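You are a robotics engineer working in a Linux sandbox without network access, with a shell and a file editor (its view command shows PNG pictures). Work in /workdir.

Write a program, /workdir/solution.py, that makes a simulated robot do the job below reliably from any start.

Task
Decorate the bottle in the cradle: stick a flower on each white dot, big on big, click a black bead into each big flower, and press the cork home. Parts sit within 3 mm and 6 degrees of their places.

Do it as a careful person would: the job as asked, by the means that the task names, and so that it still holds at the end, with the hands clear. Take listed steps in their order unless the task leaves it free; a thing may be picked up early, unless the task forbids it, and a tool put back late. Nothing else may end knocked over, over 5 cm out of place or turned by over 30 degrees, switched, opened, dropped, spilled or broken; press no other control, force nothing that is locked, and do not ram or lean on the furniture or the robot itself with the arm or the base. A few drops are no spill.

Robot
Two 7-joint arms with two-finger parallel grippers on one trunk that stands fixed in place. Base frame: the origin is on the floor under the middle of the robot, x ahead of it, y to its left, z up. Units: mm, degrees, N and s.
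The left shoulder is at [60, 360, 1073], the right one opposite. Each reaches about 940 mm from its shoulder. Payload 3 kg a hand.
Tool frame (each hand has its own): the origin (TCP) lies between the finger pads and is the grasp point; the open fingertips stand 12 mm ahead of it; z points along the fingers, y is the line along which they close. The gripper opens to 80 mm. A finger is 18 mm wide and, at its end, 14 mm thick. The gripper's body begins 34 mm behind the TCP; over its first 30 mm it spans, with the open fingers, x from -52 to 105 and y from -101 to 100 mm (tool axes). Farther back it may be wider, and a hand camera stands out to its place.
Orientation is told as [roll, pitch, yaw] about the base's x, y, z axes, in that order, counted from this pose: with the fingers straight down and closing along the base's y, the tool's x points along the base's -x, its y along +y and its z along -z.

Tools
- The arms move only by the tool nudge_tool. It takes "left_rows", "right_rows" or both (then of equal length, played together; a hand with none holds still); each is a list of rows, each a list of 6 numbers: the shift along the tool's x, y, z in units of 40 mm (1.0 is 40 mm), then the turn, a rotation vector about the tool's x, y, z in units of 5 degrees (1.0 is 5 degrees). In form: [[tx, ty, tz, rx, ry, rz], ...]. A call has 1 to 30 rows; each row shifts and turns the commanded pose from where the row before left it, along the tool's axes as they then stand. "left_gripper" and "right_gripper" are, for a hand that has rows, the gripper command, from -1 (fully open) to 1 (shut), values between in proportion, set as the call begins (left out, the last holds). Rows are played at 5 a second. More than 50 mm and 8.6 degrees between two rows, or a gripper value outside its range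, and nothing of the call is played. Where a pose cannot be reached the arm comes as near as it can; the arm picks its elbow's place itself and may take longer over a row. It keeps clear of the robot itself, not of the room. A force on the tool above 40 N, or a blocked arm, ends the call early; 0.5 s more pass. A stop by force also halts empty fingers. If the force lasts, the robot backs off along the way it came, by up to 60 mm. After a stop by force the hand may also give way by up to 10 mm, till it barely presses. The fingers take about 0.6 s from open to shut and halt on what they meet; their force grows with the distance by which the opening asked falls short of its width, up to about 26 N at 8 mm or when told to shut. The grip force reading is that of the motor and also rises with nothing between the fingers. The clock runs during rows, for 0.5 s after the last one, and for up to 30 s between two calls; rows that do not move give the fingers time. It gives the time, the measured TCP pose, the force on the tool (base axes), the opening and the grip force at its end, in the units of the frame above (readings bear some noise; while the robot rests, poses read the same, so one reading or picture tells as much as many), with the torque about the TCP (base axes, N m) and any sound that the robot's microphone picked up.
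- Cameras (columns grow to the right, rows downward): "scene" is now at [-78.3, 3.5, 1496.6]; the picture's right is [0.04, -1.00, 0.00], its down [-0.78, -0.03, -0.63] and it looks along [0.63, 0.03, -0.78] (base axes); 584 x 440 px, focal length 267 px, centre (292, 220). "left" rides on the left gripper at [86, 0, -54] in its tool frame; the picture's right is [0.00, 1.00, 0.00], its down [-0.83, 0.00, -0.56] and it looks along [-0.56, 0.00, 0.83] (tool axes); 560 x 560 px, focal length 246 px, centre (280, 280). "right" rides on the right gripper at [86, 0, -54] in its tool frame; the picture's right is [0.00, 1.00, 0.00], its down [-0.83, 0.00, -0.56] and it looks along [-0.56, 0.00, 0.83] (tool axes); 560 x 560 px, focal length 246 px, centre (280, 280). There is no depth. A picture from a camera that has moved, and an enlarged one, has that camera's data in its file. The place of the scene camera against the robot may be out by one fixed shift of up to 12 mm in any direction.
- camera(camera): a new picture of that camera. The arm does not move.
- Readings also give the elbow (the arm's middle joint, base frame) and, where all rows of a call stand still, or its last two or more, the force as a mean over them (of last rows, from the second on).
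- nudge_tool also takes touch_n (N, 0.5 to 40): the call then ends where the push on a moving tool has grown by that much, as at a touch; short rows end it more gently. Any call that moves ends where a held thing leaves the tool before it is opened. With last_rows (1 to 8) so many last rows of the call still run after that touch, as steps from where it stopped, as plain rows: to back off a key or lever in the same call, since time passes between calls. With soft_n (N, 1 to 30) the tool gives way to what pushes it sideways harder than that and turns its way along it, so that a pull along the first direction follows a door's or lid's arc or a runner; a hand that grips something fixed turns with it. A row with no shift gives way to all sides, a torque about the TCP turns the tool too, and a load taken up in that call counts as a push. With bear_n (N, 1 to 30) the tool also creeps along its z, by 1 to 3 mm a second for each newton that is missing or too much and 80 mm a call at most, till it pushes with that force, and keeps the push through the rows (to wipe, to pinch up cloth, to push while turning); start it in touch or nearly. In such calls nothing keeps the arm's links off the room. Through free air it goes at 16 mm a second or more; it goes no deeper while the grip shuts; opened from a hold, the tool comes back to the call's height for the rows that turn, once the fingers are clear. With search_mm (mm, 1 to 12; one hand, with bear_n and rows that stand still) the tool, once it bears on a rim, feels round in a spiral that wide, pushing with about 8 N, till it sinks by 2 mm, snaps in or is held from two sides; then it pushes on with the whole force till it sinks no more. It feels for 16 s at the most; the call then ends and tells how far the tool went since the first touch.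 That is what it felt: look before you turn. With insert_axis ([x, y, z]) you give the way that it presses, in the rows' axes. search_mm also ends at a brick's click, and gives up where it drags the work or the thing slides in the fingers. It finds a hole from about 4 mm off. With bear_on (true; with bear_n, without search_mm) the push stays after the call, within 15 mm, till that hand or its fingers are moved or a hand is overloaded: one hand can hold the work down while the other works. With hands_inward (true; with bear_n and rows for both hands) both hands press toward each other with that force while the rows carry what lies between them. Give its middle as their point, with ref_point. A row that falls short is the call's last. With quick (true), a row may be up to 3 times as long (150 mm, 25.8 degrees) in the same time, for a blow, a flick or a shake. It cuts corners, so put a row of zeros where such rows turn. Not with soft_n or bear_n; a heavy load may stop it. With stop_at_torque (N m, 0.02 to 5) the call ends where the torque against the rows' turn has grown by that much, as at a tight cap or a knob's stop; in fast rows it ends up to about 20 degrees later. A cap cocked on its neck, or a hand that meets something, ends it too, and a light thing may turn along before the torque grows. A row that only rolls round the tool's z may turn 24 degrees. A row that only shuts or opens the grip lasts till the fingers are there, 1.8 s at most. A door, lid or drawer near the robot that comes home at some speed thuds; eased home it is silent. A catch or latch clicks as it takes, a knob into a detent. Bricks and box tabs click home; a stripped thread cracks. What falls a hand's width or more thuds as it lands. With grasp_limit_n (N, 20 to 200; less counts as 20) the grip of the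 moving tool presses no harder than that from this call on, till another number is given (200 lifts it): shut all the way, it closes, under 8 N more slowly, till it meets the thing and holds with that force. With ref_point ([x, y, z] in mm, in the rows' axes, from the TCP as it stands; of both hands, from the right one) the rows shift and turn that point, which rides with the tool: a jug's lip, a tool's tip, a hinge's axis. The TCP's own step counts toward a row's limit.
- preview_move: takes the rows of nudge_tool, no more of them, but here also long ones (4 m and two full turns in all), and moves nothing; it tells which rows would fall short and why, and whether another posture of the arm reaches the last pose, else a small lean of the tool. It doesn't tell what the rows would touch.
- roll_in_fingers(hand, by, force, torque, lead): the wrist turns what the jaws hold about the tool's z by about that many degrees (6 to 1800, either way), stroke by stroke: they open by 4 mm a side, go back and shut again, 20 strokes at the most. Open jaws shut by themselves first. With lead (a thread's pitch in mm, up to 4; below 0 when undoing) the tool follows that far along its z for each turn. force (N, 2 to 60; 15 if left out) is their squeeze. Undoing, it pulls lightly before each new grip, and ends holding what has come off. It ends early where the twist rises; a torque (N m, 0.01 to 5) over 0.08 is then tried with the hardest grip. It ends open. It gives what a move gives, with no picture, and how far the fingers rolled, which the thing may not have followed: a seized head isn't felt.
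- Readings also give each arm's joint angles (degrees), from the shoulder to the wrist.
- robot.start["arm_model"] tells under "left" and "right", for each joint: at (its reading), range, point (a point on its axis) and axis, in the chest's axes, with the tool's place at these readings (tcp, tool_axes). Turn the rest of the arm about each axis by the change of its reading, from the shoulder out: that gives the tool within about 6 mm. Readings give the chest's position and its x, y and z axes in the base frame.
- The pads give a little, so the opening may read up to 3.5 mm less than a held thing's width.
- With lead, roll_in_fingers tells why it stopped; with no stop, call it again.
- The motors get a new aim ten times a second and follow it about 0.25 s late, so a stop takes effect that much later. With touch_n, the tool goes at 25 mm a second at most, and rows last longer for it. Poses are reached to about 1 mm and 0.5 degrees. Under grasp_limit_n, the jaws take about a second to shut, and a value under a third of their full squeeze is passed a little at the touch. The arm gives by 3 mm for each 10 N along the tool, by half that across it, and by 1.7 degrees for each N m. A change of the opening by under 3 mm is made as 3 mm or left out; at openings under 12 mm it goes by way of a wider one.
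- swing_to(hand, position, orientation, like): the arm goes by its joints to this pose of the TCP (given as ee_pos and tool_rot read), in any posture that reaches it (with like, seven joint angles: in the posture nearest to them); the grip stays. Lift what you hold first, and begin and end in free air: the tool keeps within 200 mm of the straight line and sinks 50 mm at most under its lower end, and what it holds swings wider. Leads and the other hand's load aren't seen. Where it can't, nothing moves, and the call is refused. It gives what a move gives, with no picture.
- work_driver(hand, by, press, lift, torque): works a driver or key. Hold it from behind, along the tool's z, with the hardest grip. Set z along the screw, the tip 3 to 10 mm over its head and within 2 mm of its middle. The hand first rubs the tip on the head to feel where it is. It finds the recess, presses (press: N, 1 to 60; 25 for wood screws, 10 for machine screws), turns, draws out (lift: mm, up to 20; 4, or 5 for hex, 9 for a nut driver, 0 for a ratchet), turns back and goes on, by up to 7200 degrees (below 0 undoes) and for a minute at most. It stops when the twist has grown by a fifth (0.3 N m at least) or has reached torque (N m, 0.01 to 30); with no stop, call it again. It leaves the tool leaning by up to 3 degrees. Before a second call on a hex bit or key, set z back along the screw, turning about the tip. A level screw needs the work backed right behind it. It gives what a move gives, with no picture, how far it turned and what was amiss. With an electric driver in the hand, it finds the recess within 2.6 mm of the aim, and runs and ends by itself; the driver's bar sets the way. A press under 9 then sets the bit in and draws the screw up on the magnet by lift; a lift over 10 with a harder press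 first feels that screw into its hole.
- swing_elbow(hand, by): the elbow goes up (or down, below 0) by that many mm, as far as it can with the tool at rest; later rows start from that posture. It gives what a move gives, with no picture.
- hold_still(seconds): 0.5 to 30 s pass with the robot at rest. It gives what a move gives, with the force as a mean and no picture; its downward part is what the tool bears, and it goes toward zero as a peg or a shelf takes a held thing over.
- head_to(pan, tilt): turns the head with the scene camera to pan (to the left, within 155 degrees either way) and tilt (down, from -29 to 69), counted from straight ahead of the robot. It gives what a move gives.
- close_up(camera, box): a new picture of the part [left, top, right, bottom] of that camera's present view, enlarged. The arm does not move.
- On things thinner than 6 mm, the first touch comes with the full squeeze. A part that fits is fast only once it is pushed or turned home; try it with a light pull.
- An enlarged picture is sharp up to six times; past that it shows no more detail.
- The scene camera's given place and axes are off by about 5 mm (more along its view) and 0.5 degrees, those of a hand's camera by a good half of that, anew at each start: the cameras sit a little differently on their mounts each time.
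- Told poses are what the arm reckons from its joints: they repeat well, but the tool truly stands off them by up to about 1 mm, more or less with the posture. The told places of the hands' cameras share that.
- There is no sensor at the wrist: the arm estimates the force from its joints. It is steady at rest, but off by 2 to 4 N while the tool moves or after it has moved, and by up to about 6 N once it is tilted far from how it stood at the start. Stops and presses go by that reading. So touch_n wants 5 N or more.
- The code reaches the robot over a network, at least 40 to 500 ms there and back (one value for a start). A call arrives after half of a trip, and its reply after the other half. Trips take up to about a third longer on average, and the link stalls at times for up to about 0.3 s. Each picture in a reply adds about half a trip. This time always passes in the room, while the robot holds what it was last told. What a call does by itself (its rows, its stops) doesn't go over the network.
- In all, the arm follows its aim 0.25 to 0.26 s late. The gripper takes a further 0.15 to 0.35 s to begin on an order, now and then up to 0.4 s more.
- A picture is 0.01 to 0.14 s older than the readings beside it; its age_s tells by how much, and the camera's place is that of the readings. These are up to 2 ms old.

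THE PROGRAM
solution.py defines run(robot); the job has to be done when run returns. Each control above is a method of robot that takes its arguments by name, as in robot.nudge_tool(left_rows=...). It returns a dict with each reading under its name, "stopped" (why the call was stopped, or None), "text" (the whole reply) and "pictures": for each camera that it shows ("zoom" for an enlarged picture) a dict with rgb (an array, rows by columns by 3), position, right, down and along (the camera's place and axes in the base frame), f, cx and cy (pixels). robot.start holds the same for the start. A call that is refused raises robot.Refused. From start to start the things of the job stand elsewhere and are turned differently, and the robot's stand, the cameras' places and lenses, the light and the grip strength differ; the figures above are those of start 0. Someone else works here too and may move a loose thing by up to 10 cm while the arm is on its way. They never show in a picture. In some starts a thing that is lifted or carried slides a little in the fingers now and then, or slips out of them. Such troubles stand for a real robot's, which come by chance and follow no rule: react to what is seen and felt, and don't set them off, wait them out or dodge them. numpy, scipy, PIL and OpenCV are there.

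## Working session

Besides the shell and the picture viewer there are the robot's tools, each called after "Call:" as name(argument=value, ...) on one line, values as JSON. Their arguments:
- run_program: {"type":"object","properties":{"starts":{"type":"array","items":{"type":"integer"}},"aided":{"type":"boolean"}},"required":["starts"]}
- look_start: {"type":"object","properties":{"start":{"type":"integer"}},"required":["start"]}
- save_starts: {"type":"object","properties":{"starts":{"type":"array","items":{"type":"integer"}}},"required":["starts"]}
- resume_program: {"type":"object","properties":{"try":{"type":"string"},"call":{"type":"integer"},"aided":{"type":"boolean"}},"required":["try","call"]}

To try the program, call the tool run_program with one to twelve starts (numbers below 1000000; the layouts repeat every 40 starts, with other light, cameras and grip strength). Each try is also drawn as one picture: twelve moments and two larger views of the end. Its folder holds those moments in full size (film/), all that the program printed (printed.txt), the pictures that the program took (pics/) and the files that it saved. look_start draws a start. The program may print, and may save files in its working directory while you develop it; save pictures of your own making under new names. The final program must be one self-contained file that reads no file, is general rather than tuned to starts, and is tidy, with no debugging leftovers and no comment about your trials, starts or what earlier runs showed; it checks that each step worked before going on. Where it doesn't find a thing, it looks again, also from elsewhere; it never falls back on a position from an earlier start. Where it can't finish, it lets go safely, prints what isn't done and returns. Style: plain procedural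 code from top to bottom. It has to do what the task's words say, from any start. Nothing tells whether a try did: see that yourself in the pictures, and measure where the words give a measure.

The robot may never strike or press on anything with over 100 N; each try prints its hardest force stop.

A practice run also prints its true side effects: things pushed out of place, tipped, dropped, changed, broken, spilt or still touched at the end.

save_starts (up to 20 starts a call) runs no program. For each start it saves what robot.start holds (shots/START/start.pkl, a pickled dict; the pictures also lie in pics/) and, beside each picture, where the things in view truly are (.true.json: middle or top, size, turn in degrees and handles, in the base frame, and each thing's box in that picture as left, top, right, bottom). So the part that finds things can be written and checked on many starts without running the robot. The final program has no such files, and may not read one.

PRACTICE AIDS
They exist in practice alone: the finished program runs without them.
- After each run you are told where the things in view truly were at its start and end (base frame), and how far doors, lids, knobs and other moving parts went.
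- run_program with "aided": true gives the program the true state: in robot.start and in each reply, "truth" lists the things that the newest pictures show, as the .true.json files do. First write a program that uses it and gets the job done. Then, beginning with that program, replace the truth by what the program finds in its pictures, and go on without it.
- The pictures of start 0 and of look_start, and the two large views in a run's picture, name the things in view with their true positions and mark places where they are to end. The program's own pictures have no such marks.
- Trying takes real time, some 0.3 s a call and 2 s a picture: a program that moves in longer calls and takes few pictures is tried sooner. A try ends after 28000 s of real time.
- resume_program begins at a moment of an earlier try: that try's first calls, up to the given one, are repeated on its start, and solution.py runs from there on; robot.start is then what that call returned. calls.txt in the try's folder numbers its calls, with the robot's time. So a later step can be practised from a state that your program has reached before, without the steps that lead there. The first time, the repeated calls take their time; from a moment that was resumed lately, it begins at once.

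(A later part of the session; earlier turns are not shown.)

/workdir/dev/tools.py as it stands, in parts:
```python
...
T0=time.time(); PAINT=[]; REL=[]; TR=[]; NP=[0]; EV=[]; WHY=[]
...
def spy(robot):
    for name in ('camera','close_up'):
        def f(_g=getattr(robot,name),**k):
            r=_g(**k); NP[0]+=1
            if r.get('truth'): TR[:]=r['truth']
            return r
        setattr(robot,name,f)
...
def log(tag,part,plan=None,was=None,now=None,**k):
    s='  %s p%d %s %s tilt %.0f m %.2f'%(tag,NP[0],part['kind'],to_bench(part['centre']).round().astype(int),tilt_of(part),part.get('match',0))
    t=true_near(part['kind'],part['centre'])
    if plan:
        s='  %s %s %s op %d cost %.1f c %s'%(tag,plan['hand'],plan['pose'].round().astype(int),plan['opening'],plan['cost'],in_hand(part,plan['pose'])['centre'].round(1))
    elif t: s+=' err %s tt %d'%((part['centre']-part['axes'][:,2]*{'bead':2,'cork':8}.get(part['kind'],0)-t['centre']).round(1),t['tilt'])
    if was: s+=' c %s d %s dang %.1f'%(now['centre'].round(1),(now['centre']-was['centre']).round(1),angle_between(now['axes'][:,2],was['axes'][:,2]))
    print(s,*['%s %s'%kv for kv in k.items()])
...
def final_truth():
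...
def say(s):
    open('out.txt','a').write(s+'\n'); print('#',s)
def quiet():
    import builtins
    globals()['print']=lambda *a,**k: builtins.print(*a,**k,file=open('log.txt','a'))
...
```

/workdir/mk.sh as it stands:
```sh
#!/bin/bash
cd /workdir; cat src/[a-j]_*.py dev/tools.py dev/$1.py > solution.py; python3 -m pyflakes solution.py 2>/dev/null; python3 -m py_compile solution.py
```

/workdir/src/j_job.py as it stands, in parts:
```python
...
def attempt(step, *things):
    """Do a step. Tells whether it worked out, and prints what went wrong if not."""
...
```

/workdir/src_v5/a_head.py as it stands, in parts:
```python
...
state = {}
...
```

```bash
cd /workdir; python3 - <<'E'
import re
L=open('runs/044_start7/log.txt').read().split('SEAT ')
for b in L[1:]:
    h=b.split('\n')[0]
    if re.match(r'small \[4\d',h):
        print('SEAT',h)
        for l in b.split('\n')[1:]:
            if re.search(r'parked|swing|swung|fit p|hover|at grip|TRUE|    x',l): continue
            if 'seat p' in l and not re.search(r'small \[ ?[45]\d',l): continue
            print(l[:150])
E
grep "seat p.*small \[ \?[45]" runs/044_start7/log.txt | tail -12 | cut -c1-120
```

```text
SEAT small [47. 28. 22.] try 0 t 368
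  plan right [516 -12 781   0   0 189] op 23 cost 2.2 c [0.  0.5 8.7]
  held p60 small [49  7 49] tilt 0 m 0.64 err [-1.7  0.2 -1.1] tt 0 c [-0.5 -0.5  8.5] d [-0.1 -0.5 -0.1] dang 0.1
   dot [-0.3 -0.   0. ] 6.1 1.0
  contact p62 small [48 27 27] tilt 0 m 0.80 err [-1.3 -0.1 -1.5] tt 0 off [-0.5 -0.1  0.1 -0.1  0.   0.2] miss [-0.4 -0.3  0. ]
  released p63 small [48 28 27] tilt 1 m 0.89 err [-0.6 -0.  -0.5] tt 0 miss [ 0.3 -0.3  0. ]
   press pose [622.5 -39.1 833.9   0.    7.4 180.4]
     push 0.0 [622.8 -39.3 834.6] [-0.1 -2.3  0.1] False
     push 0.0 [623.3 -39.  834.6] [ 0.7 -1.8  4.5] False
     push 0.3 [623.5 -38.9 834.3] [ 0.3 -3.  11.2] False
     push 0.4 [623.5 -38.8 834.2] [-0.4 -4.2 15.6] False
     push 0.4 [623.5 -38.8 834.2] [ 0.  -2.5 17.1] False
   pressed -1.3
  check p64 [0.1 1.6 0. ] yaw 0.2 misfit 0.42 paint 1.00 right [  4  19  34 121 -61  31 -95]
   seat p64 small [49 29 27] tilt 0 m 0.74 err [-0.1 -0.1 -0.5] tt 0 off [1.5 0.6]
# shifted small [1.5 0.6] by [1.2 1. ]

SEAT small [47. 29. 22.] try 1 t 429
   press pose [623.7 -40.2 833.9   0.    7.4 180.4]
     push 0.0 [624.6 -40.  834.8] [-0.7  1.  -1.1] False
     push 0.3 [624.4 -40.1 834.5] [0.2 0.7 3.6] False
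     push 0.4 [624.5 -40.2 834.4] [0.1 1.5 8.8] False
     push 0.5 [624.6 -40.  834.3] [-1.8 -0.4 15.3] False
     push 0.6 [624.7 -39.9 834.2] [-2.5 -0.8 17.2] False
   pressed -1.3
  check p65 [-0.2  1.6  0. ] yaw 0.2 misfit 0.50 paint 1.00 right [  5  19  32 121 -61  30 -95]
   seat p65 small [49 29 26] tilt 0 m 0.70 err [ 0.1  0.6 -0.5] tt 0 off [2.  0.7]

SEAT small [47. 29. 22.] try 2 t 519
  plan left [629 -40 825   0   0   6] op 23 cost 2.4 c [ 0.  -0.5  8.2]
  held p78 small [45 50 48] tilt 2 m 0.78 err [ 2.4  0.2 -1.5] tt 0 c [ 1.1 -0.3  9.3] d [ 0.1 -0.3  0.2] dang 1.7
   dot [ 0.7 -0.4  0. ] 6.0 1.0
  contact p80 small [48 29 27] tilt 0 m 0.80 err [ 2.  -0.1 -1. ] tt 1 off [ 0.6 -1.2 -0.5  0.   0.1 -0.3] miss [ 0.4 -0.9 -0. ]
  contact p81 small [48 29 27] tilt 0 m 0.74 err [ 1.3  0.3 -1. ] tt 1 off [ 0.7 -0.2 -0.5  0.1  0.2 -0.3] miss [ 0.7 -0.5 -0. ]
  released p82 small [48 29 26] tilt 0 m 0.88 err [ 0.9  0.3 -0. ] tt 0 miss [ 0.3 -0.5 -0. ]
   press pose [ 6.231e+02 -3.940e+01  8.344e+02 -0.000e+00 -7.400e+00  6.000e-01]
     push 0.0 [623.3 -40.2 834.9] [1.2 1.3 0.2] False
     push 0.7 [623.  -40.1 834.2] [-0.6  0.7  3.7] False
     push 0.9 [623.6 -40.2 834. ] [0.2 0.3 7.4] False
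     push 1.1 [624.1 -40.5 833.8] [-0.9  1.6 12.1] False
     push 1.2 [624.1 -40.9 833.7] [ 0.5  1.5 14.9] False
     push 1.3 [624.4 -40.9 833.6] [ 0.5  0.9 16.4] False
   pressed -0.2
  check p83 [-0.2  1.8  0. ] yaw 0.1 misfit 0.49 paint 0.99 left [14 34 12 89 22 73 55]
   seat p83 small [48 29 26] tilt 0 m 0.68 err [ 0.1  0.  -0. ] tt 0 off [1.  0.3]

SEAT small [47. 29. 22.] try 3 t 660
   press pose [ 6.243e+02 -4.000e+01  8.339e+02 -1.000e-01 -7.400e+00  8.000e-01]
     push 0.0 [624.7 -40.1 834.1] [-0.9 -0.1  0.2] False
     push 0.4 [625.  -39.8 833.7] [-1.5  0.   4.3] False
     push 0.3 [624.9 -39.8 833.8] [-1.8 -0.1 10.3] False
     push 0.5 [625.4 -39.6 833.6] [-2.1 -0.1 14. ] False
     push 0.7 [625.7 -39.4 833.4] [-1.6  0.6 16.7] False
   pressed -0.5
  check p94 [0.  2.2 0. ] yaw 0.3 misfit 0.38 paint 0.99 right [ 35  36 -14  85  35  78  49]
   seat p94 small [49 31 26] tilt 0 m 0.57 err [ 0.4  0.5 -0.5] tt 0 off [2.  1.3]
# off small [2.  1.3] by [0.6 0.9]
# shifted small [1.6 0.6] by [ 1.  -0.1]

SEAT small [47. 29. 22.] try 4 t 690
  plan right [632 -40 826   0 -10   6] op 23 cost 3.6 c [ 3.8 -0.5  9.1]
  held p97 small [45 51 48] tilt 1 m 0.84 err [ 0.4 -0.2 -1. ] tt 0 c [3.9 0.2 9.5] d [0.2 0.2 0.3] dang 1.1
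   dot [-0.2 -0.3  0. ] 6.0 1.0
  contact p99 small [47 30 27] tilt 0 m 0.73 err [ 1.4 -0.4 -1.5] tt 1 off [ 0.5  0.6  0.2  0.  -0.1  0. ] miss [1.3 0.4 0. ]
  contact p100 small [47 28 27] tilt 0 m 0.74 err [ 0.6  0.3 -1.5] tt 1 off [ 0.1 -0.3 -0.1  0.1  0.4  0. ] miss [-0.5  0.   0. ]
  released p101 small [47 28 27] tilt 0 m 0.84 err [ 0.4  0.2 -0.5] tt 0 miss [-0.7 -0.1  0. ]
   press pose [ 6.225e+02 -3.860e+01  8.339e+02 -1.000e-01 -7.400e+00  8.000e-01]
     push 0.0 [623.1 -38.3 834.5] [0.  0.5 1.2] False
     push 0.4 [623.  -38.5 834.1] [-1.3  1.3  4.9] False
     push 0.6 [623.6 -37.8 833.9] [-2.5  1.7 10.2] False
     push 0.9 [623.8 -37.5 833.6] [-2.6  1.7 16.1] False
   pressed -0.8
  check p102 [0.1 2.1 0. ] yaw 0.4 misfit 0.39 paint 0.99 right [ 33  36 -11  85  34  77  50]
   seat p102 small [47 28 27] tilt 0 m 0.59 err [-0.  -0.4 -0.5] tt 0 off [-0.1 -0.9]

SEAT small [47. 27. 22.] try 5 t 1220
   press pose [ 623.4  -43.7  834.3    0.     7.4 -179.8]
     push 0.0 [623.  -44.  835.1] [ 0.8 -0.3  0.6] False
     push 0.2 [623.  -43.9 834.9] [-0.2 -1.3  5.3] False
     push 0.4 [623.1 -44.1 834.7] [-2.5  2.7 11.4] False
     push 0.5 [623.1 -44.2 834.6] [-3.4  1.8 14.7] False
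     push 0.5 [623.  -44.2 834.6] [-1.3  1.4 16. ] False
     push 0.7 [623.1 -44.2 834.4] [-1.8  1.7 17.8] False
   pressed -1.1
  check p149 [-0.2  0.4  0. ] yaw -0.0 misfit 0.71 paint 0.99 left [ 10  17  26 123 -58  27 -98]
   seat p149 small [45 26 26] tilt 0 m 0.69 err [-0.   0.6 -0.1] tt 0 off [-1.7 -1.5]
# off small [-1.7 -1.5] by [-0.1  0. ]

SEAT small [47. 27. 22.] try 6 t 1248
  plan right [631 -43 827   0  10 186] op 23 cost 4.4 c [-3.8  0.5  9.4]
  held p152 small [49  5 48] tilt 0 m 0.71 err [-1.2  0.3 -0.9] tt 0 c [-3.5 -0.1  9.3] d [-0.1 -0.1 -0.2] dang 0.3
   dot [-0.4 -0.8  0. ] 6.1 1.0
  contact p154 small [47 26 27] tilt 0 m 0.76 err [-0.8  0.2 -1.5] tt 0 off [ 0.6  0.2  0.3 -0.1 -0.2 -0. ] miss [ 0.3  0.5 -0. ]
  released p155 small [48 27 27] tilt 0 m 0.88 err [-0.5 -0.  -0.5] tt 0 miss [ 0.5  0.3 -0. ]
   press pose [624.7 -44.2 833.9   0.    7.4 180.1]
     push 0.0 [625.  -44.1 834.4] [0.1 0.1 1.5] False
     push 0.0 [625.7 -43.8 834.4] [-0.1  0.   6.7] False
     push 0.1 [625.6 -43.6 834.3] [ 0.3 -0.2 11.8] False
     push 0.4 [626.3 -43.  834. ] [ 0.5 -0.2 15.4] False
     push 0.8 [626.5 -42.4 833.6] [-1.3 -0.6 16.2] False
   pressed -0.7
  check p156 [0.4 0.6 0. ] yaw 0.0 misfit 0.76 paint 0.99 right [  18   16   18  122  -54   26 -100]
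   seat p156 small [48 28 27] tilt 0 m 0.67 err [-0.3  0.1 -0.5] tt 0 off [-0.1  0.4]
Done: every part is in its place.
# HOME 1111111111 tries [1, 1, 1, 7, 2, 1, 1, 1, 1, 1] real 1323
# FINAL bi 2.4 z26 t0, bi 0.5 z26 t0, bi 0.9 z26 t0, sm 0.8 z26 t0, sm 0.9 z26 t0, sm 1.8 z27 t0, be 0.5 z34 t0, be 2.4 z34 t0, be 0.9 z34 t0, cork [-
36.4 [603.  85. 792.  -0. -10. -90.] [603.  85. 791.   0. -10. -90.]
10 None 36.4 [603.  82. 824.   0.  -5. -90.] [603.  80. 825.   0.  -5. -90.] [ 1.1  4.2 -5. ]
20 None 36.4 [603.  69. 859.   0.  -0. -90.] [603.  69. 858.   0.  -0. -90.] [ 1.8  5.3 -2. ]
30 None 36.4 [603.  53. 889.  -0.   5. -90.] [603.  53. 888.   0.   5. -90.] [-0.7  8.7  0. ]
40 None 36.8 [603.  31. 915.   0.  10. -90.] [603.  32. 915.   0.  10. -90.] [ 1.8  5.4 -0.5]
50 None 36.8 [603.   6. 939.   0.  15. -90.] [603.   7. 938.   0.  15. -90.] [1.5 4.8 0.1]
60 None 36.8 [602. -20. 956.   0.  21. -90.] [603. -21. 957.   0.  20. -90.] [-0.5  4.   0.4]
# TILT None None [60, 60, 60, 60, 180, 60, 30] big v21 HELD, big v-22 HELD, big v-8 HELD, small v-25 HELD, small v28 fell, small v7 HELD

   seat p94 small [49 31 26] tilt 0 m 0.57 err [ 0.4  0.5 -0.5] tt 0 off [2.  1.3]
   seat p102 small [47 28 27] tilt 0 m 0.59 err [-0.  -0.4 -0.5] tt 0 off [-0.1 -0.9]
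   seat p103 small [47 29 27] tilt 0 m 0.60 err [ 0.4 -0.5 -0.5] tt 0 off [-0.2 -0.9]
   seat p116 small [47 29 26] tilt 0 m 0.70 err [ 0.7 -0.5 -0. ] tt 0 off [-0.4 -1.1]
   seat p117 small [47 29 26] tilt 0 m 0.70 err [-0.1 -0.7 -0. ] tt 0 off [-0.4 -1. ]
   seat p131 small [47 29 26] tilt 0 m 0.70 err [-0.2 -0.2 -0.5] tt 0 off [-0.3 -1.2]
   seat p132 small [47 29 26] tilt 0 m 0.70 err [-0.1 -0.2 -0.5] tt 0 off [-0.3 -1.2]
   seat p140 small [46 29 26] tilt 0 m 0.67 err [ 0.9 -0.1 -0.1] tt 0 off [ 0.1 -1.2]
   seat p141 small [46 29 26] tilt 0 m 0.64 err [-0.1 -0.2 -0.1] tt 0 off [-0.1 -1.2]
   seat p148 small [46 25 26] tilt 0 m 0.57 err [ 0.6 -0.7 -0.1] tt 0 off [-1.6 -1.5]
   seat p149 small [45 26 26] tilt 0 m 0.69 err [-0.   0.6 -0.1] tt 0 off [-1.7 -1.5]
   seat p156 small [48 28 27] tilt 0 m 0.67 err [-0.3  0.1 -0.5] tt 0 off [-0.1  0.4]
```

```bash
cd /workdir; cat > dev/ex24.py <<'E'
real_run=run
def press_flower(hand, seat):
    seat["home"]=True
    return True
def run(robot):
    spy(robot); quiet()
    real_run(robot)
    say('HOME %s tries %s real %d'%(''.join(str(int(s['home'])) for s in state['seats']),[s['tries'] for s in state['seats']],time.time()-T0))
    final_truth()
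    attempt(tilt_test)
E
./mk.sh ex24; grep -v "^    x\|parked\|push\|seat p" runs/044_start39/log.txt | grep -A32 "SEAT bead" | head -75 | cut -c1-170; grep -A14 "SEAT cork" runs/044_start5/log.txt | grep -v "seat p" | cut -c1-200
```

```text
SEAT bead [ 2. 25. 31.] try 0 t 772
  fit p93 bead [-32 -93 -15] tilt 88 m 0.86 err [0.3 0.6 0.8] tt 90
  stage right [708 -59 781   0   0 139] op 17 cost 1.5 c [0.  0.  6.3]
  hover p95 bead [-32 -93 -15] tilt 90 m 0.80 err [-0.2  0.8  0.2] tt 90
   at grip [-0.2  0.5  0.2 -0.1 -0.2 -0. ]
  fit p97 bead [ -60 -100  -15] tilt 88 m 0.86 err [0.9 1.2 0.4] tt 90
  via left [695 -33 783   0 -10  20] op 17 cost 4.3 c [-5.4 -0.   9. ]
  hover p99 bead [-61 -99 -16] tilt 90 m 0.81 err [ 1.6  0.8 -0.2] tt 90
   at grip [-0.4 -0.4  0.2  0.1  0.2  0.2]
  held p100 bead [ 30 -47  57] tilt 0 m 0.68 err [ 1.1 -0.4 -1.3] tt 1 c [-5.4  0.1  9.9] d [0.5 0.1 0.7] dang 0.5
  hole p101 big [33 -5 26] tilt 1 m 0.60 err [1.2 0.  0.2] tt 0 off [-0.91  0.01  0.  ] r 2.82 seen 1.0
   in [-0.2  0.2 -0.  -0.   0.1 -0.1] [ 786. -124.  833.    0.   80. -186.] height 0.6
   TRUE bead [ 0.  -1.3  4.3] tilt 1 yaw -136.0
  plan right [ 795 -126  838    0  -30  -18] op 17 cost 4.5 c [ 6.1 -0.   9.6]
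  hover p104 bead [33 -4 37] tilt 0 m 0.74 err [ 2.5  0.8 -0.7] tt 0
   at grip [-0.1  0.  -0.1  0.3 -0.2 -0.3]
  held p105 bead [-6 47 58] tilt 3 m 0.61 err [2.6 0.2 0.5] tt 1 c [5.6 0.  9. ] d [-0.4  0.  -0.5] dang 2.4
  hole p106 big [-3 26 27] tilt 1 m 0.73 err [0.9 1.3 0.2] tt 0 off [-1.67 -0.34  0.  ] r 2.86 seen 1.0
   in [-0.1 -0.1  5.7  0.1 -0.2  0. ] [825. -88. 837.  -0. -32.  12.] height 6.8
   TRUE bead [ 1.  -2.3  8.3] tilt 2 yaw -99.0
  held p108 bead [-7 48 58] tilt 0 m 0.66 err [2.4 0.9 0.7] tt 2 c [5.6 0.1 8.9] d [-0.1  0.  -0.1] dang 0.5
  hole p109 big [-4 26 27] tilt 1 m 0.71 err [1.1 1.8 0.2] tt 0 off [-1.77 -0.37  0.  ] r 2.86 seen 1.0
   in [ 1.3 -0.   4.1  0.1 -0.4  0. ] [825. -88. 837.  -0. -33.  12.] height 5.4
   TRUE bead [ 1.4 -1.4  7.3] tilt 2 yaw -99.0
  held p111 bead [-6 46 58] tilt 0 m 0.65 err [2.7 1.  0.2] tt 2 c [5.7 0.  9. ] d [ 0.1 -0.   0.1] dang 0.1
  hole p112 big [-4 26 27] tilt 1 m 0.72 err [0.9 1.7 0.2] tt 0 off [-1.9  -0.42  0.  ] r 2.86 seen 1.0
   in [ 0.1 -0.2  5.7  0.1 -0.3  0. ] [825. -88. 837.  -0. -33.  12.] height 6.8
   TRUE bead [ 1.3 -3.   8.3] tilt 2 yaw -99.0
the stem of the bead did not find the hole
# ! fill: the stem of the bead did not find the hole
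  check p114 [-1.   2.1  0. ] yaw 0.2 misfit 0.63 paint 1.00 right [ 3 44 14 78 24 50 98]
   TRUE bottle [ 1.2 -0.7  0.3] tilt 90 yaw 0.0
# shifted small [0.3 1.8] by [0.7 0.8]
--
SEAT bead [-3. 26. 31.] try 1 t 1034
  fit p120 bead [ -56 -122  -16] tilt 96 m 0.86 err [0.  0.7 0.1] tt 90
  stage left [ 679  -35  781    0    0 -168] op 17 cost 3.0 c [ 0.  -0.   6.8]
  hover p122 bead [ -56 -122  -16] tilt 90 m 0.05 err [-53.5 -28.5  -0.4] tt 90
the bead is no longer where it was
# ! fill: the bead is no longer where it was
  check p123 [-2.4  2.2  0. ] yaw 0.7 misfit 0.31 paint 0.99 left [  16   51   23   71  -38   34 -146]
   TRUE bottle [ 1.  -1.   0.2] tilt 90 yaw 0.0
SEAT bead [-4. 26. 31.] try 2 t 1091
  fit p126 bead [-83 -67 -16] tilt 96 m 0.82 err [0.7 0.4 0.2] tt 90
  stage right [733  -7 783   0  10 188] op 17 cost 3.9 c [-0.5  0.   8.1]
  hover p128 bead [-83 -68 -16] tilt 90 m 0.78 err [-0.1 -0.3 -0.2] tt 90
   at grip [0.  0.  0.3 0.  0.2 0.2]
  fit p130 bead [-59 -99 -16] tilt 88 m 0.84 err [ 0.3  1.1 -0.4] tt 90
  via right [695 -34 783   0 -10  19] op 17 cost 5.9 c [-5.3  0.   9.3]
  hover p132 bead [-60 -98 -16] tilt 90 m 0.75 err [ 1.2  1.3 -0.2] tt 90
   at grip [-0.1 -0.2  0.1  0.   0.   0.1]
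  held p133 bead [ 22 -48  57] tilt 1 m 0.56 err [ 0.3  0.1 -2. ] tt 0 c [-6.2 -0.   8.4] d [-0.7 -0.  -1. ] dang 1.2
  hole p134 big [33 -5 26] tilt 1 m 0.77 err [0.8 0.5 0. ] tt 0 off [-0.96  0.17  0.  ] r 2.87 seen 1.0
   in [ 0.3  0.2  0.8 -1.6  0.1 -1.8] [ 788. -122.  833.    0.   81.  168.] height 0.9
   TRUE bead [-0.3 -0.9  4.5] tilt 1 yaw -95.0
  plan right [ 798 -123  837    0   20  171] op 17 cost 6.3 c [-6.1 -0.   8.7]
  hover p137 bead [32 -6 36] tilt 0 m 0.59 err [-0.5  0.7 -1.6] tt 0
   at grip [-0.4 -1.   0.5  0.2  0.2 -0.2]
  held p138 bead [ 1  4 58] tilt 1 m 0.61 err [-0.4 -0.2 -1.5] tt 0 c [-6.5 -0.1  8.6] d [-0.4 -0.1 -0.6] dang 0.9
  hole p139 big [-2 25 26] tilt 0 m 0.90 err [-0.2  0.2  0. ] tt 0 off [0.46 0.1  0.  ] r 2.86 seen 1.0
   in [-0.4  0.1  0.6 -0.2 -0.3 -0.4] [830. -88. 837.   0.  19. 192.] height 1.4
   TRUE bead [ 0.3 -0.3  4.5] tilt 1 yaw -79.0
   press pose [ 8.304e+02 -8.700e+01  8.479e+02 -1.000e-01  2.070e+01  1.794e+02]
   SOUND heard: snap snap
   pressed -0.9 True
  check p141 [-0.4  2.   0. ] yaw 0.5 misfit 0.64 paint 1.00 right [   7   36   17   95  -44   28 -127]
   TRUE bottle [ 1.6 -0.7  0.3] tilt 90 yaw 1.0
SEAT big [-0. 25. 22.] try 0 t 1249
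   press pose [ 8.245e+02 -8.860e+01  8.453e+02  1.000e-01  7.400e+00  1.810e+02]
   pressed -1.3
  check p142 [-0.3  2.6  0. ] yaw 0.4 misfit 0.63 paint 1.00 right [   6   36   17   95  -43   27 -127]
   TRUE bottle [ 0.5 -0.2  0.3] tilt 90 yaw 0.0
SEAT bead [33. -5. 31.] try 0 t 1283
  fit p144 bead [-228  -43  -15] tilt 90 m 0.88 err [0.2 0.3 1.2] tt 90
  fit p147 bead [-261  -85  -15] tilt 91 m 0.80 err [0.4 0.  1.2] tt 90
SEAT cork [-101.    2.    0.] try 0 t 850
   parked right [-15 -50  -7 152  -5  78 -19]
  fit p112 cork [-226    6   -5] tilt 91 m 0.75 err [ 1.2 -0.6 -0.1] tt 90
  plan left [476  98 786   0   0 -45] op 37 cost 2.7 c [0. 0. 2.]
  hover p114 cork [-227    6   -5] tilt 90 m 0.86 err [ 0.9 -0.3  0.5] tt 90
   at grip [-0.1  0.5  0.4  0.1  0.  -0. ]
  held p115 cork [-142    2    6] tilt 90 m 0.78 err [1.  0.5 0.5] tt 90 c [-0.6 -0.   2.3] d [-0.1 -0.  -0.1] dang 0.2
   brace [ 728. -160.  786.    0.   30.  -45.]
  held p116 cork [-142    2    6] tilt 90 m 0.77 err [1.1 0.2 0.4] tt 90 c [-0.6  0.1  2.2] d [-0.1  0.1 -0.1] dang 0.0
   in [-13.8   0.4   0.7] [-0.8  0.8  0.1]
the cork did not find the neck
# ! fill: the cork did not find the neck
   parked right [ -3 -52 -16 152 -13  79 -11]
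   parked left [-10 -50 -11 152  -9  78 -15]
  check p117 [1.7 2.4 0. ] yaw -0.4 misfit 0.81 paint 0.98 left [13 38 19 85 21 61 77]
--
SEAT cork [-101.    3.    0.] try 1 t 943
  fit p120 cork [-51 -99 -17] tilt 147 m 0.28 err [ 2.7 -1.3 -4.6] tt 90
   parked right [ -8 -50 -12 152  -9  78 -14]
   parked left [ 10 -56 -26 151 -21  82  -2]
  fit p127 cork [ -58 -101   -6] tilt 90 m 0.84 err [-0.1  0.  -0.2] tt 90
  plan left [517 -93 789   0 -10 -43] op 37 cost 4.5 c [-1.   0.   4.7]
   parked right [  2 -53 -19 151 -16  80  -7]
  hover p129 cork [ -59 -100   -5] tilt 90 m 0.85 err [ 1.1 -0.6  0.4] tt 90
   at grip [ 0.2 -0.1 -0.5  0.   0.  -0. ]
  held p130 cork [-142    3    6] tilt 90 m 0.64 err [ 0.7 -0.7  0.2] tt 90 c [-1.   0.2  4.1] d [-0.   0.2 -0.1] dang 0.3
   brace [ 728. -160.  786.    0.   30.  -45.]
  held p131 cork [-142    4    6] tilt 90 m 0.67 err [ 0.9 -0.5  0.4] tt 90 c [-0.9  0.2  4.2] d [0.1 0.1 0.1] dang 0.1
   in [-7.2  0.6  0.5] [-2.1  1.9 -2.6]
     push 0.0 [549.3  21.2 794.5] [-1.2 -0.5 -1.5] False
     push 2.1 [550.6  19.5 794.4] [-1.5  0.4 -0.8] False
--
SEAT cork [-102.    1.    0.] try 2 t 1062
   brace [ 736. -165.  786.    0.   30.  -45.]
   press pose [ 543.6   26.8  796.    -0.9   30.  -225.8]
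     push 0.0 [544.4  25.6 795.4] [-0.1  0.1  0.1] False
     push 1.1 [544.9  24.6 795.2] [-4.2  4.   0.3] False
     push 3.5 [546.9  23.1 795.3] [-3.5  4.8 -1.4] False
     push 6.3 [548.7  21.  795.1] [-3.8  4.7  0.5] False
     push 9.3 [550.8  18.9 795.5] [-5.4  6.4 -0.3] False
     push 11.0 [552.1  17.8 794.9] [-8.4  8.8 -1.3] False
     push 13.0 [553.2  16.  794. ] [-9.3 10.4 -0.4] False
     push 15.1 [555.1  15.  794.1] [-13.8  13.4  -0.4] False
     push 16.7 [556.2  13.8 794.1] [-16.1  14.9  -0.5] False
     push 18.6 [557.2  12.1 792.9] [-16.9  17.9  -1. ] False
     push 20.4 [558.7  11.  793.2] [-19.7  20.6  -1.5] False
     push 21.6 [559.7  10.4 792.7] [-20.8  22.5  -0.5] False
```

Call:
run_program(starts=[3,4,8,10,11,15], aided=true)

```text
start 3: the program ran to its end; ended at 1225 s after 887 calls; force stops 0; side effects: fb small0 on the floor; picture: runs/045_start3/film.png
truly, at the start (base frame, mm): big resin flower middle [627.0, -200.0, 773.0], turned 169.0 degrees; big resin flower middle [763.0, -122.0, 773.0], turned 127.0 degrees; big resin flower middle [800.0, -155.0, 775.0], turned -22.0 degrees; small resin flower middle [590.0, -178.0, 764.0], turned 106.0 degrees; small resin flower middle [604.0, -138.0, 773.0], turned -61.0 degrees; small resin flower middle [718.0, -252.0, 773.0], turned 176.0 degrees; centre bead middle [600.0, 116.0, 775.0], turned -83.0 degrees; centre bead middle [472.0, 85.0, 775.0], turned -130.0 degrees; centre bead middle [460.0, 141.0, 775.0], turned 122.0 degrees; bottle cork middle [515.0, 128.0, 785.0], turned -134.0 degrees; flower project board middle [665.0, -70.0, 776.0], turned -45.0 degrees; test card middle [643.0, 234.0, 760.0], turned -40.0 degrees; stem-painted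 bottle middle [666.0, -30.0, 791.0], turned 45.0 degrees; fan vanes middle [821.0, 368.0, 959.0], turned to 0.0 degrees (shut 0.0, open 180.0)
truly, at the end (base frame, mm): big resin flower middle [801.0, -202.0, 783.0], turned -50.0 degrees; big resin flower middle [651.0, -41.0, 817.0], turned 149.0 degrees; big resin flower middle [691.0, -19.0, 817.0], turned 37.0 degrees; small resin flower middle [832.0, -322.0, 8.0], turned -155.0 degrees; small resin flower middle [818.0, -110.0, 773.0], turned 175.0 degrees; small resin flower middle [798.0, -130.0, 773.0], turned -62.0 degrees; centre bead middle [691.0, -19.0, 825.0], turned 115.0 degrees; centre bead middle [799.0, -197.0, 778.0], turned -160.0 degrees; centre bead middle [651.0, -41.0, 825.0], turned -132.0 degrees; bottle cork middle [599.0, 35.0, 791.0], turned 48.0 degrees; stem-painted bottle middle [676.0, -35.0, 791.0], turned 48.0 degrees; flower project board middle [689.0, -89.0, 776.0], turned -46.0 degrees; test card middle [643.0, 234.0, 760.0], turned -40.0 degrees; banding wheel plate middle [891.0, 198.0, 809.0], turned to -0.0 degrees (shut 0.0, open 180.0); money plant middle [967.0, -32.0, 842.0], turned -45.0 degrees; banding wheel middle [891.0, 198.0, 777.0], turned -45.0 degrees
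truly, parts that move: fan vanes turns from 0 (shut) to 180 (open) degrees: 0 at the start, 0 to 0 on the way, 0 at the end; ink pad lid turns from 0 (shut) to 150 (open) degrees: -0 at the start, -0 to -0 on the way, -0 at the end; banding wheel plate turns from 0 (shut) to 180 (open) degrees: -0 at the start, -0 to -0 on the way, -0 at the end; fan speed dial turns from 0 (shut) to 120 (open) degrees: 0 at the start, 0 to 0 on the way, 0 at the end

start 4: the program ran to its end; ended at 756 s after 554 calls; force stops 0; side effects: none; picture: runs/045_start4/film.png
truly, at the start (base frame, mm): big resin flower middle [718.0, -107.0, 774.0], turned -85.0 degrees; big resin flower middle [900.0, -261.0, 764.0], turned -56.0 degrees; big resin flower middle [702.0, -224.0, 774.0], turned 49.0 degrees; small resin flower middle [583.0, -81.0, 773.0], turned -54.0 degrees; small resin flower middle [805.0, -63.0, 773.0], turned -108.0 degrees; small resin flower middle [617.0, -225.0, 764.0], turned 79.0 degrees; centre bead middle [509.0, 214.0, 775.0], turned 24.0 degrees; centre bead middle [652.0, -256.0, 766.0], turned 79.0 degrees; bottle cork middle [479.0, 163.0, 785.0], turned -135.0 degrees; stem-painted bottle middle [631.0, 5.0, 791.0], turned 45.0 degrees; test card middle [608.0, 269.0, 760.0], turned -40.0 degrees; flower project board middle [629.0, -35.0, 776.0], turned -45.0 degrees; fan vanes middle [786.0, 403.0, 959.0], turned to 0.0 degrees (shut 0.0, open 180.0); banding wheel plate middle [856.0, 233.0, 809.0], turned to -0.0 degrees (shut 0.0, open 180.0); money plant middle [931.0, 3.0, 842.0], turned -45.0 degrees; banding wheel middle [856.0, 233.0, 777.0], turned -45.0 degrees
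truly, at the end (base frame, mm): big resin flower middle [618.0, -11.0, 817.0], turned -65.0 degrees; big resin flower middle [660.0, -33.0, 817.0], turned -89.0 degrees; big resin flower middle [658.0, 10.0, 817.0], turned 48.0 degrees; small resin flower middle [794.0, -76.0, 773.0], turned 15.0 degrees; small resin flower middle [725.0, -151.0, 775.0], turned 6.0 degrees; small resin flower middle [705.0, -55.0, 817.0], turned 96.0 degrees; centre bead middle [618.0, -11.0, 825.0], turned -124.0 degrees; centre bead middle [658.0, 10.0, 825.0], turned 62.0 degrees; centre bead middle [660.0, -33.0, 825.0], turned -114.0 degrees; bottle cork middle [568.0, 66.0, 791.0], turned -134.0 degrees; stem-painted bottle middle [643.0, -6.0, 791.0], turned 46.0 degrees; flower project board middle [643.0, -48.0, 776.0], turned -45.0 degrees; test card middle [608.0, 269.0, 760.0], turned -40.0 degrees; banding wheel plate middle [856.0, 233.0, 809.0], turned to -0.0 degrees (shut 0.0, open 180.0); banding wheel middle [856.0, 233.0, 777.0], turned -45.0 degrees; money plant middle [931.0, 3.0, 842.0], turned -45.0 degrees
truly, parts that move: fan vanes turns from 0 (shut) to 180 (open) degrees: 0 at the start, 0 to 0 on the way, 0 at the end; banding wheel plate turns from 0 (shut) to 180 (open) degrees: -0 at the start, -0 to -0 on the way, -0 at the end; ink pad lid turns from 0 (shut) to 150 (open) degrees: -0 at the start, -0 to -0 on the way, -0 at the end; fan speed dial turns from 0 (shut) to 120 (open) degrees: 0 at the start, 0 to 0 on the way, 0 at the end

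start 8: the program ran to its end; ended at 980 s after 648 calls; force stops 0; side effects: none; picture: runs/045_start8/film.png
truly, at the start (base frame, mm): big resin flower middle [631.0, -159.0, 775.0], turned 5.0 degrees; big resin flower middle [629.0, -58.0, 774.0], turned -44.0 degrees; big resin flower middle [659.0, -218.0, 775.0], turned 53.0 degrees; small resin flower middle [796.0, -202.0, 764.0], turned 178.0 degrees; small resin flower middle [412.0, -42.0, 773.0], turned -87.0 degrees; small resin flower middle [684.0, -321.0, 764.0], turned 172.0 degrees; bottle cork middle [373.0, 199.0, 785.0], turned -135.0 degrees; banding wheel plate middle [750.0, 269.0, 809.0], turned to -0.0 degrees (shut 0.0, open 180.0); fan vanes middle [680.0, 439.0, 959.0], turned to 0.0 degrees (shut 0.0, open 180.0); money plant middle [825.0, 38.0, 842.0], turned -45.0 degrees; stem-painted bottle middle [525.0, 41.0, 791.0], turned 45.0 degrees; banding wheel middle [750.0, 269.0, 777.0], turned -45.0 degrees; test card middle [502.0, 304.0, 760.0], turned -40.0 degrees; plant jar middle [805.0, 38.0, 804.0], turned -45.0 degrees; flower project board middle [523.0, 0.0, 776.0], turned -45.0 degrees; fan speed dial middle [686.0, 429.0, 807.0], turned to 0.0 degrees (shut 0.0, open 120.0)
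truly, at the end (base frame, mm): big resin flower middle [554.0, 41.0, 817.0], turned -19.0 degrees; big resin flower middle [514.0, 22.0, 817.0], turned -31.0 degrees; big resin flower middle [557.0, -2.0, 817.0], turned 48.0 degrees; small resin flower middle [661.0, -163.0, 775.0], turned 98.0 degrees; small resin flower middle [753.0, 43.0, 764.0], turned 64.0 degrees; small resin flower middle [657.0, -61.0, 777.0], turned -132.0 degrees; centre bead middle [554.0, 41.0, 825.0], turned 8.0 degrees; centre bead middle [514.0, 22.0, 825.0], turned -166.0 degrees; centre bead middle [557.0, -2.0, 825.0], turned -113.0 degrees; bottle cork middle [467.0, 100.0, 791.0], turned -135.0 degrees; stem-painted bottle middle [540.0, 26.0, 791.0], turned 45.0 degrees; flower project board middle [540.0, -15.0, 776.0], turned -45.0 degrees; test card middle [502.0, 304.0, 760.0], turned -40.0 degrees; banding wheel plate middle [750.0, 269.0, 809.0], turned to -0.0 degrees (shut 0.0, open 180.0); banding wheel middle [750.0, 269.0, 777.0], turned -45.0 degrees; money plant middle [825.0, 38.0, 842.0], turned -45.0 degrees
truly, parts that move: banding wheel plate turns from 0 (shut) to 180 (open) degrees: -0 at the start, -0 to -0 on the way, -0 at the end; fan vanes turns from 0 (shut) to 180 (open) degrees: 0 at the start, 0 to 0 on the way, 0 at the end; fan speed dial turns from 0 (shut) to 120 (open) degrees: 0 at the start, 0 to 0 on the way, 0 at the end; ink pad lid turns from 0 (shut) to 150 (open) degrees: -0 at the start, -0 to -0 on the way, -0 at the end

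start 10: the program ran to its end; ended at 1282 s after 702 calls; force stops 0; side effects: none; picture: runs/045_start10/film.png
truly, at the start (base frame, mm): big resin flower middle [535.0, 34.0, 773.0], turned -62.0 degrees; big resin flower middle [529.0, -42.0, 771.0], turned 135.0 degrees; big resin flower middle [811.0, -122.0, 773.0], turned -113.0 degrees; small resin flower middle [815.0, -189.0, 764.0], turned -72.0 degrees; small resin flower middle [672.0, -6.0, 773.0], turned 70.0 degrees; small resin flower middle [742.0, -184.0, 773.0], turned -155.0 degrees; centre bead middle [453.0, 82.0, 775.0], turned 28.0 degrees; centre bead middle [511.0, 77.0, 775.0], turned -2.0 degrees; bottle cork middle [444.0, 269.0, 785.0], turned -135.0 degrees; stem-painted bottle middle [596.0, 111.0, 791.0], turned 45.0 degrees; flower project board middle [594.0, 71.0, 776.0], turned -45.0 degrees; test card middle [573.0, 375.0, 760.0], turned -40.0 degrees; fan vanes middle [751.0, 509.0, 959.0], turned to 0.0 degrees (shut 0.0, open 180.0); banding wheel plate middle [820.0, 339.0, 809.0], turned to -0.0 degrees (shut 0.0, open 180.0); money plant middle [896.0, 109.0, 842.0], turned -45.0 degrees; banding wheel middle [820.0, 339.0, 777.0], turned -45.0 degrees
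truly, at the end (base frame, mm): big resin flower middle [580.0, 96.0, 818.0], turned -61.0 degrees; big resin flower middle [621.0, 116.0, 817.0], turned 142.0 degrees; big resin flower middle [622.0, 73.0, 817.0], turned -61.0 degrees; small resin flower middle [736.0, -41.0, 778.0], turned 156.0 degrees; small resin flower middle [762.0, -27.0, 775.0], turned -126.0 degrees; small resin flower middle [684.0, -45.0, 775.0], turned -175.0 degrees; centre bead middle [622.0, 73.0, 825.0], turned -114.0 degrees; centre bead middle [621.0, 116.0, 825.0], turned 111.0 degrees; centre bead middle [580.0, 96.0, 825.0], turned -160.0 degrees; bottle cork middle [532.0, 175.0, 791.0], turned 45.0 degrees; stem-painted bottle middle [606.0, 100.0, 791.0], turned 45.0 degrees; flower project board middle [607.0, 58.0, 776.0], turned -45.0 degrees; test card middle [573.0, 375.0, 760.0], turned -40.0 degrees; banding wheel plate middle [820.0, 339.0, 809.0], turned to -0.0 degrees (shut 0.0, open 180.0); banding wheel middle [820.0, 339.0, 777.0], turned -45.0 degrees; money plant middle [896.0, 109.0, 842.0], turned -45.0 degrees
truly, parts that move: fan vanes turns from 0 (shut) to 180 (open) degrees: 0 at the start, 0 to 0 on the way, 0 at the end; banding wheel plate turns from 0 (shut) to 180 (open) degrees: -0 at the start, -0 to -0 on the way, -0 at the end; ink pad lid turns from 0 (shut) to 150 (open) degrees: -0 at the start, -0 to -0 on the way, -0 at the end; fan speed dial turns from 0 (shut) to 120 (open) degrees: 0 at the start, 0 to 0 on the way, 0 at the end

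start 11: the program ran to its end; ended at 844 s after 557 calls; force stops 0; side effects: none; picture: runs/045_start11/film.png
truly, at the start (base frame, mm): big resin flower middle [760.0, -304.0, 774.0], turned -67.0 degrees; big resin flower middle [479.0, -80.0, 773.0], turned 98.0 degrees; big resin flower middle [855.0, -239.0, 772.0], turned -118.0 degrees; small resin flower middle [792.0, -347.0, 764.0], turned -152.0 degrees; small resin flower middle [753.0, -214.0, 775.0], turned -113.0 degrees; small resin flower middle [663.0, -159.0, 773.0], turned 96.0 degrees; centre bead middle [542.0, 101.0, 775.0], turned -74.0 degrees; centre bead middle [451.0, 177.0, 775.0], turned -128.0 degrees; bottle cork middle [444.0, 128.0, 785.0], turned -134.0 degrees; fan vanes middle [751.0, 368.0, 959.0], turned to 0.0 degrees (shut 0.0, open 180.0); test card middle [573.0, 234.0, 760.0], turned -40.0 degrees; banding wheel plate middle [820.0, 198.0, 809.0], turned to -0.0 degrees (shut 0.0, open 180.0); fan middle [724.0, 413.0, 909.0], turned 31.0 degrees; stem-painted bottle middle [596.0, -30.0, 791.0], turned 45.0 degrees; fan speed dial middle [757.0, 358.0, 807.0], turned to 0.0 degrees (shut 0.0, open 120.0); banding wheel middle [820.0, 198.0, 777.0], turned -45.0 degrees
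truly, at the end (base frame, mm): big resin flower middle [622.0, -24.0, 817.0], turned -66.0 degrees; big resin flower middle [581.0, -45.0, 817.0], turned 108.0 degrees; big resin flower middle [624.0, -68.0, 817.0], turned -96.0 degrees; small resin flower middle [799.0, -126.0, 773.0], turned -103.0 degrees; small resin flower middle [656.0, -191.0, 773.0], turned 169.0 degrees; small resin flower middle [909.0, -97.0, 764.0], turned -76.0 degrees; centre bead middle [622.0, -24.0, 825.0], turned 54.0 degrees; centre bead middle [581.0, -45.0, 825.0], turned -160.0 degrees; centre bead middle [624.0, -68.0, 825.0], turned -159.0 degrees; bottle cork middle [534.0, 34.0, 791.0], turned -135.0 degrees; stem-painted bottle middle [607.0, -40.0, 791.0], turned 45.0 degrees; flower project board middle [607.0, -83.0, 776.0], turned -45.0 degrees; test card middle [573.0, 234.0, 760.0], turned -40.0 degrees; banding wheel plate middle [820.0, 198.0, 809.0], turned to -0.0 degrees (shut 0.0, open 180.0); banding wheel middle [820.0, 198.0, 777.0], turned -45.0 degrees; money plant middle [896.0, -32.0, 842.0], turned -45.0 degrees
truly, parts that move: fan vanes turns from 0 (shut) to 180 (open) degrees: 0 at the start, 0 to 0 on the way, 0 at the end; banding wheel plate turns from 0 (shut) to 180 (open) degrees: -0 at the start, -0 to -0 on the way, -0 at the end; fan speed dial turns from 0 (shut) to 120 (open) degrees: 0 at the start, 0 to 0 on the way, 0 at the end; ink pad lid turns from 0 (shut) to 150 (open) degrees: -0 at the start, -0 to -0 on the way, -0 at the end

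start 15: the program ran to its end; ended at 862 s after 604 calls; force stops 0; side effects: none; picture: runs/045_start15/film.png
truly, at the start (base frame, mm): big resin flower middle [617.0, -54.0, 773.0], turned -35.0 degrees; big resin flower middle [673.0, -268.0, 773.0], turned 118.0 degrees; big resin flower middle [455.0, -72.0, 773.0], turned -133.0 degrees; small resin flower middle [400.0, -5.0, 773.0], turned 144.0 degrees; small resin flower middle [522.0, -190.0, 768.0], turned 142.0 degrees; centre bead middle [436.0, -18.0, 775.0], turned 42.0 degrees; centre bead middle [498.0, -125.0, 775.0], turned -26.0 degrees; bottle cork middle [373.0, 199.0, 785.0], turned -134.0 degrees; fan vanes middle [680.0, 439.0, 959.0], turned to 0.0 degrees (shut 0.0, open 180.0); banding wheel plate middle [749.0, 269.0, 809.0], turned to -0.0 degrees (shut 0.0, open 180.0); banding wheel middle [749.0, 269.0, 777.0], turned -45.0 degrees; money plant middle [825.0, 39.0, 842.0], turned -45.0 degrees; test card middle [502.0, 304.0, 760.0], turned -40.0 degrees; fan speed dial middle [686.0, 429.0, 807.0], turned to 0.0 degrees (shut 0.0, open 120.0); stem-painted bottle middle [525.0, 41.0, 791.0], turned 45.0 degrees; fan middle [653.0, 484.0, 909.0], turned 31.0 degrees
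truly, at the end (base frame, mm): big resin flower middle [549.0, 48.0, 818.0], turned -16.0 degrees; big resin flower middle [549.0, 4.0, 817.0], turned 156.0 degrees; big resin flower middle [507.0, 27.0, 818.0], turned -132.0 degrees; small resin flower middle [594.0, -17.0, 818.0], turned 157.0 degrees; small resin flower middle [759.0, 43.0, 768.0], turned 7.0 degrees; small resin flower middle [601.0, -262.0, 764.0], turned 18.0 degrees; centre bead middle [507.0, 27.0, 825.0], turned -160.0 degrees; centre bead middle [549.0, 48.0, 825.0], turned 24.0 degrees; centre bead middle [549.0, 4.0, 825.0], turned -103.0 degrees; bottle cork middle [459.0, 106.0, 791.0], turned -135.0 degrees; stem-painted bottle middle [532.0, 32.0, 791.0], turned 45.0 degrees; flower project board middle [533.0, -9.0, 776.0], turned -45.0 degrees; test card middle [502.0, 304.0, 760.0], turned -40.0 degrees; banding wheel plate middle [749.0, 269.0, 809.0], turned to -0.0 degrees (shut 0.0, open 180.0); banding wheel middle [749.0, 269.0, 777.0], turned -45.0 degrees; money plant middle [825.0, 39.0, 842.0], turned -45.0 degrees
truly, parts that move: fan vanes turns from 0 (shut) to 180 (open) degrees: 0 at the start, 0 to 0 on the way, 0 at the end; banding wheel plate turns from 0 (shut) to 180 (open) degrees: -0 at the start, -0 to -0 on the way, -0 at the end; fan speed dial turns from 0 (shut) to 120 (open) degrees: 0 at the start, 0 to 0 on the way, 0 at the end; ink pad lid turns from 0 (shut) to 150 (open) degrees: -0 at the start, -0 to -0 on the way, -0 at the end
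```

```bash
cd /workdir; for d in runs/045_*; do echo $d; grep -v "^  \|^Trace\|^Refused" $d/out.txt | cut -c1-330; done
```

```text
runs/045_start10
closer small 0.38
shifted big [-0.2  0.2] by [-0.8 -0.8]
closer small 0.37
! fill: the cork did not find the neck
off small [-3.6 -0.8] by [-3.4 -0.4]
off small [-3.7  1.3] by [-3.7 -0. ]
off small [-3.4  0.2] by [-3.2 -0.2]
off small [-3.7  1.1] by [ 0.1 -0.2]
off small [-3.6  0. ] by [-0.2 -0.2]
off small [-3.5  0. ] by [0.1 0. ]
HOME 1111111111 tries [1, 1, 1, 2, 2, 2, 1, 1, 1, 2] real 1115
FINAL bi 0.4 z27 t0, bi 0.7 z26 t0, bi 0.8 z26 t0, sm 1.0 z26 t0, sm 0.8 z26 t0, sm 1.3 z26 t0, be 0.8 z34 t0, be 0.7 z34 t0, be 0.4 z34 t0, cork [-103.9    0.7    0. ] t90 y0
TILT None None [61, 61, 61, 90, 0, 0, 29] big v-21 HELD, big v23 HELD, big v-7 HELD, small v9 fell, small v28 fell, small v-25 fell
runs/045_start11
shifted big [-0.8 -1.3] by [-0.6 -0.8]
shifted big [-1.3  0.3] by [-0.7 -0.9]
shifted small [-0.2 -0.2] by [ 0.8 -0.6]
swing right [ 117   58 -151  151   24   84  -50] away False
shifted small [-1.4  0.2] by [-1.2  0.4]
HOME 1111111111 tries [1, 1, 1, 1, 3, 1, 1, 1, 1, 1] real 762
FINAL bi 1.4 z26 t0, bi 1.3 z26 t0, bi 0.3 z26 t0, sm 2.1 z26 t0, sm 1.6 z26 t0, sm 0.4 z26 t0, be 1.4 z34 t0, be 1.3 z34 t0, be 0.3 z34 t0, cork [-103.9    0.7    0. ] t90 y180
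TILT None None [59, 59, 59, 0, 0, 180, 31] big v22 HELD, big v-21 HELD, big v-8 HELD, small v8 fell, small v-25 fell, small v27 fell
runs/045_start15
off small [ 0.4 -2.2] by [ 0.3 -0.3]
shifted big [1.1 0. ] by [0.6 0.9]
shifted small [0.7 0.5] by [ 1.  -0.2]
swing right [ 117   58 -151  150   24   84  -49] away False
shifted small [0.2 1.6] by [0.2 1. ]
! fill: the hole of the flower is not where it was
shifted big [0.6 0.6] by [ 0.9 -0.4]
HOME 1111111111 tries [1, 1, 1, 2, 2, 2, 1, 1, 2, 1] real 797
FINAL bi 1.7 z27 t0, bi 1.2 z26 t0, bi 0.4 z27 t0, sm 1.3 z27 t0, sm 2.3 z26 t0, sm 1.3 z26 t0, be 0.4 z34 t0, be 0.7 z34 t0, be 1.2 z34 t0, cork [-104.7   -0.     0. ] t90 y180
TILT None None [58, 58, 58, 58, 90, 180, 32] big v22 HELD, big v-8 HELD, big v-21 HELD, small v8 HELD, small v25 fell, small v-25 fell
runs/045_start3
shifted small [1.2 0.4] by [ 1.  -0.4]
off big [ 2.1 -0.9] by [ 1.7 -1.1]
shifted small [ 0.8 -1.3] by [ 1.  -0.2]
shifted big [-0.9  0.9] by [-0.8 -0.6]
swing left [-141   71  139  148  -38   96   18] away False
off big [-5.5  0.1] by [-5.3 -0.1]
off small [-5.  -1.6] by [-5.8 -0.3]
shifted small [-0.5  0.2] by [-1.1 -0.6]
off small [-4.4 -0.3] by [-5.6 -0.7]
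off small [-5.2 -1.4] by [-0.2  0.2]
off small [-4.7 -0.2] by [-0.3  0.2]
off small [ 0.8 -2.4] by [ 0.6 -0.6]
off small [-4.8 -0.2] by [-0.1 -0. ]
off small [ 0.3 -2.2] by [ 0.4 -0.6]
off small [-4.5 -0.1] by [0.3 0.1]
off small [-4.9 -0.2] by [-0.4 -0.1]
off small [-4.9 -0.2] by [ 0. -0.]
off small [-0.4 -2.9] by [-0.5 -1.6]
shifted small [-1.8  0.9] by [-1.3  0.7]
shifted small [ 0.9 -0.4] by [-0.2 -1.1]
! fill: the flower does not lie flat on its dot
off small [-2.   0.9] by [-0.2  0. ]
HOME 1111111111 tries [1, 1, 2, 7, 3, 4, 1, 1, 1, 3] real 1241
FINAL bi 0.3 z26 t0, bi 1.2 z26 t0, bi 1.7 z26 t0, sm 0.7 z26 t0, sm 2.5 z26 t0, sm 2.2 z26 t0, be 1.7 z34 t0, be 0.3 z34 t0, be 1.2 z34 t0, cork [-103.9    0.7    0. ] t90 y0
TILT None None [130, 54, 54, 90, 180, 180, 36] big v-8 fell, big v-21 HELD, big v22 HELD, small v-26 fell, small v26 fell, small v6 fell
runs/045_start4
shifted small [0.5 0.5] by [ 1.  -0.3]
shifted small [ 0.5 -0.8] by [-0.  -1.3]
closer small 0.38
shifted small [-0.5 -0.9] by [-1.1 -0.1]
shifted small [ 0.6 -0.8] by [1.1 0.1]
swing right [ 117   58 -151  151   24   84  -49] away False
swing left [-142   72  139  149  -39   96   19] away False
shifted small [-1.2 -1.3] by [-1.4 -0.7]
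shifted small [-0.8 -0.6] by [-1.4  0.2]
closer small 0.39
HOME 1111111111 tries [1, 1, 1, 2, 6, 1, 1, 1, 1, 1] real 687
FINAL bi 0.7 z26 t0, bi 0.8 z26 t0, bi 1.4 z26 t0, sm 2.5 z26 t0, sm 2.1 z26 t0, sm 0.7 z26 t0, be 0.7 z34 t0, be 1.4 z34 t0, be 0.8 z34 t0, cork [-103.9    1.1    0. ] t90 y180
TILT None None [62, 62, 62, 0, 180, 62, 28] big v-21 HELD, big v-8 HELD, big v22 HELD, small v25 fell, small v-27 fell, small v8 HELD
runs/045_start8
shifted big [-0.2 -1.9] by [-0. -1.]
shifted small [0.5 0.8] by [ 1.  -0.2]
shifted small [-1.1 -0.6] by [-1.6 -0.4]
off small [-2.   1.6] by [-2.5  0.8]
off small [-2.7  0.2] by [-2.8  0.6]
off small [-2.1  1.6] by [-0.1  0. ]
off small [-2.9  0.2] by [-0.1 -0. ]
swing left [-141   72  138  148  -39   96   18] away False
off small [-2.5  0.2] by [ 0.4 -0. ]
HOME 1111111111 tries [1, 1, 1, 2, 3, 2, 1, 1, 1, 1] real 940
FINAL bi 2.8 z26 t0, bi 1.3 z26 t0, bi 0.3 z26 t0, sm 1.7 z26 t0, sm 1.4 z26 t0, sm 1.0 z26 t0, be 2.8 z34 t0, be 1.3 z34 t0, be 0.3 z34 t0, cork [-103.9    0.7    0. ] t90 y180
TILT None None [62, 62, 62, 180, 180, 90, 28] big v21 HELD, big v-21 HELD, big v-8 HELD, small v-24 fell, small v27 fell, small v9 fell
```

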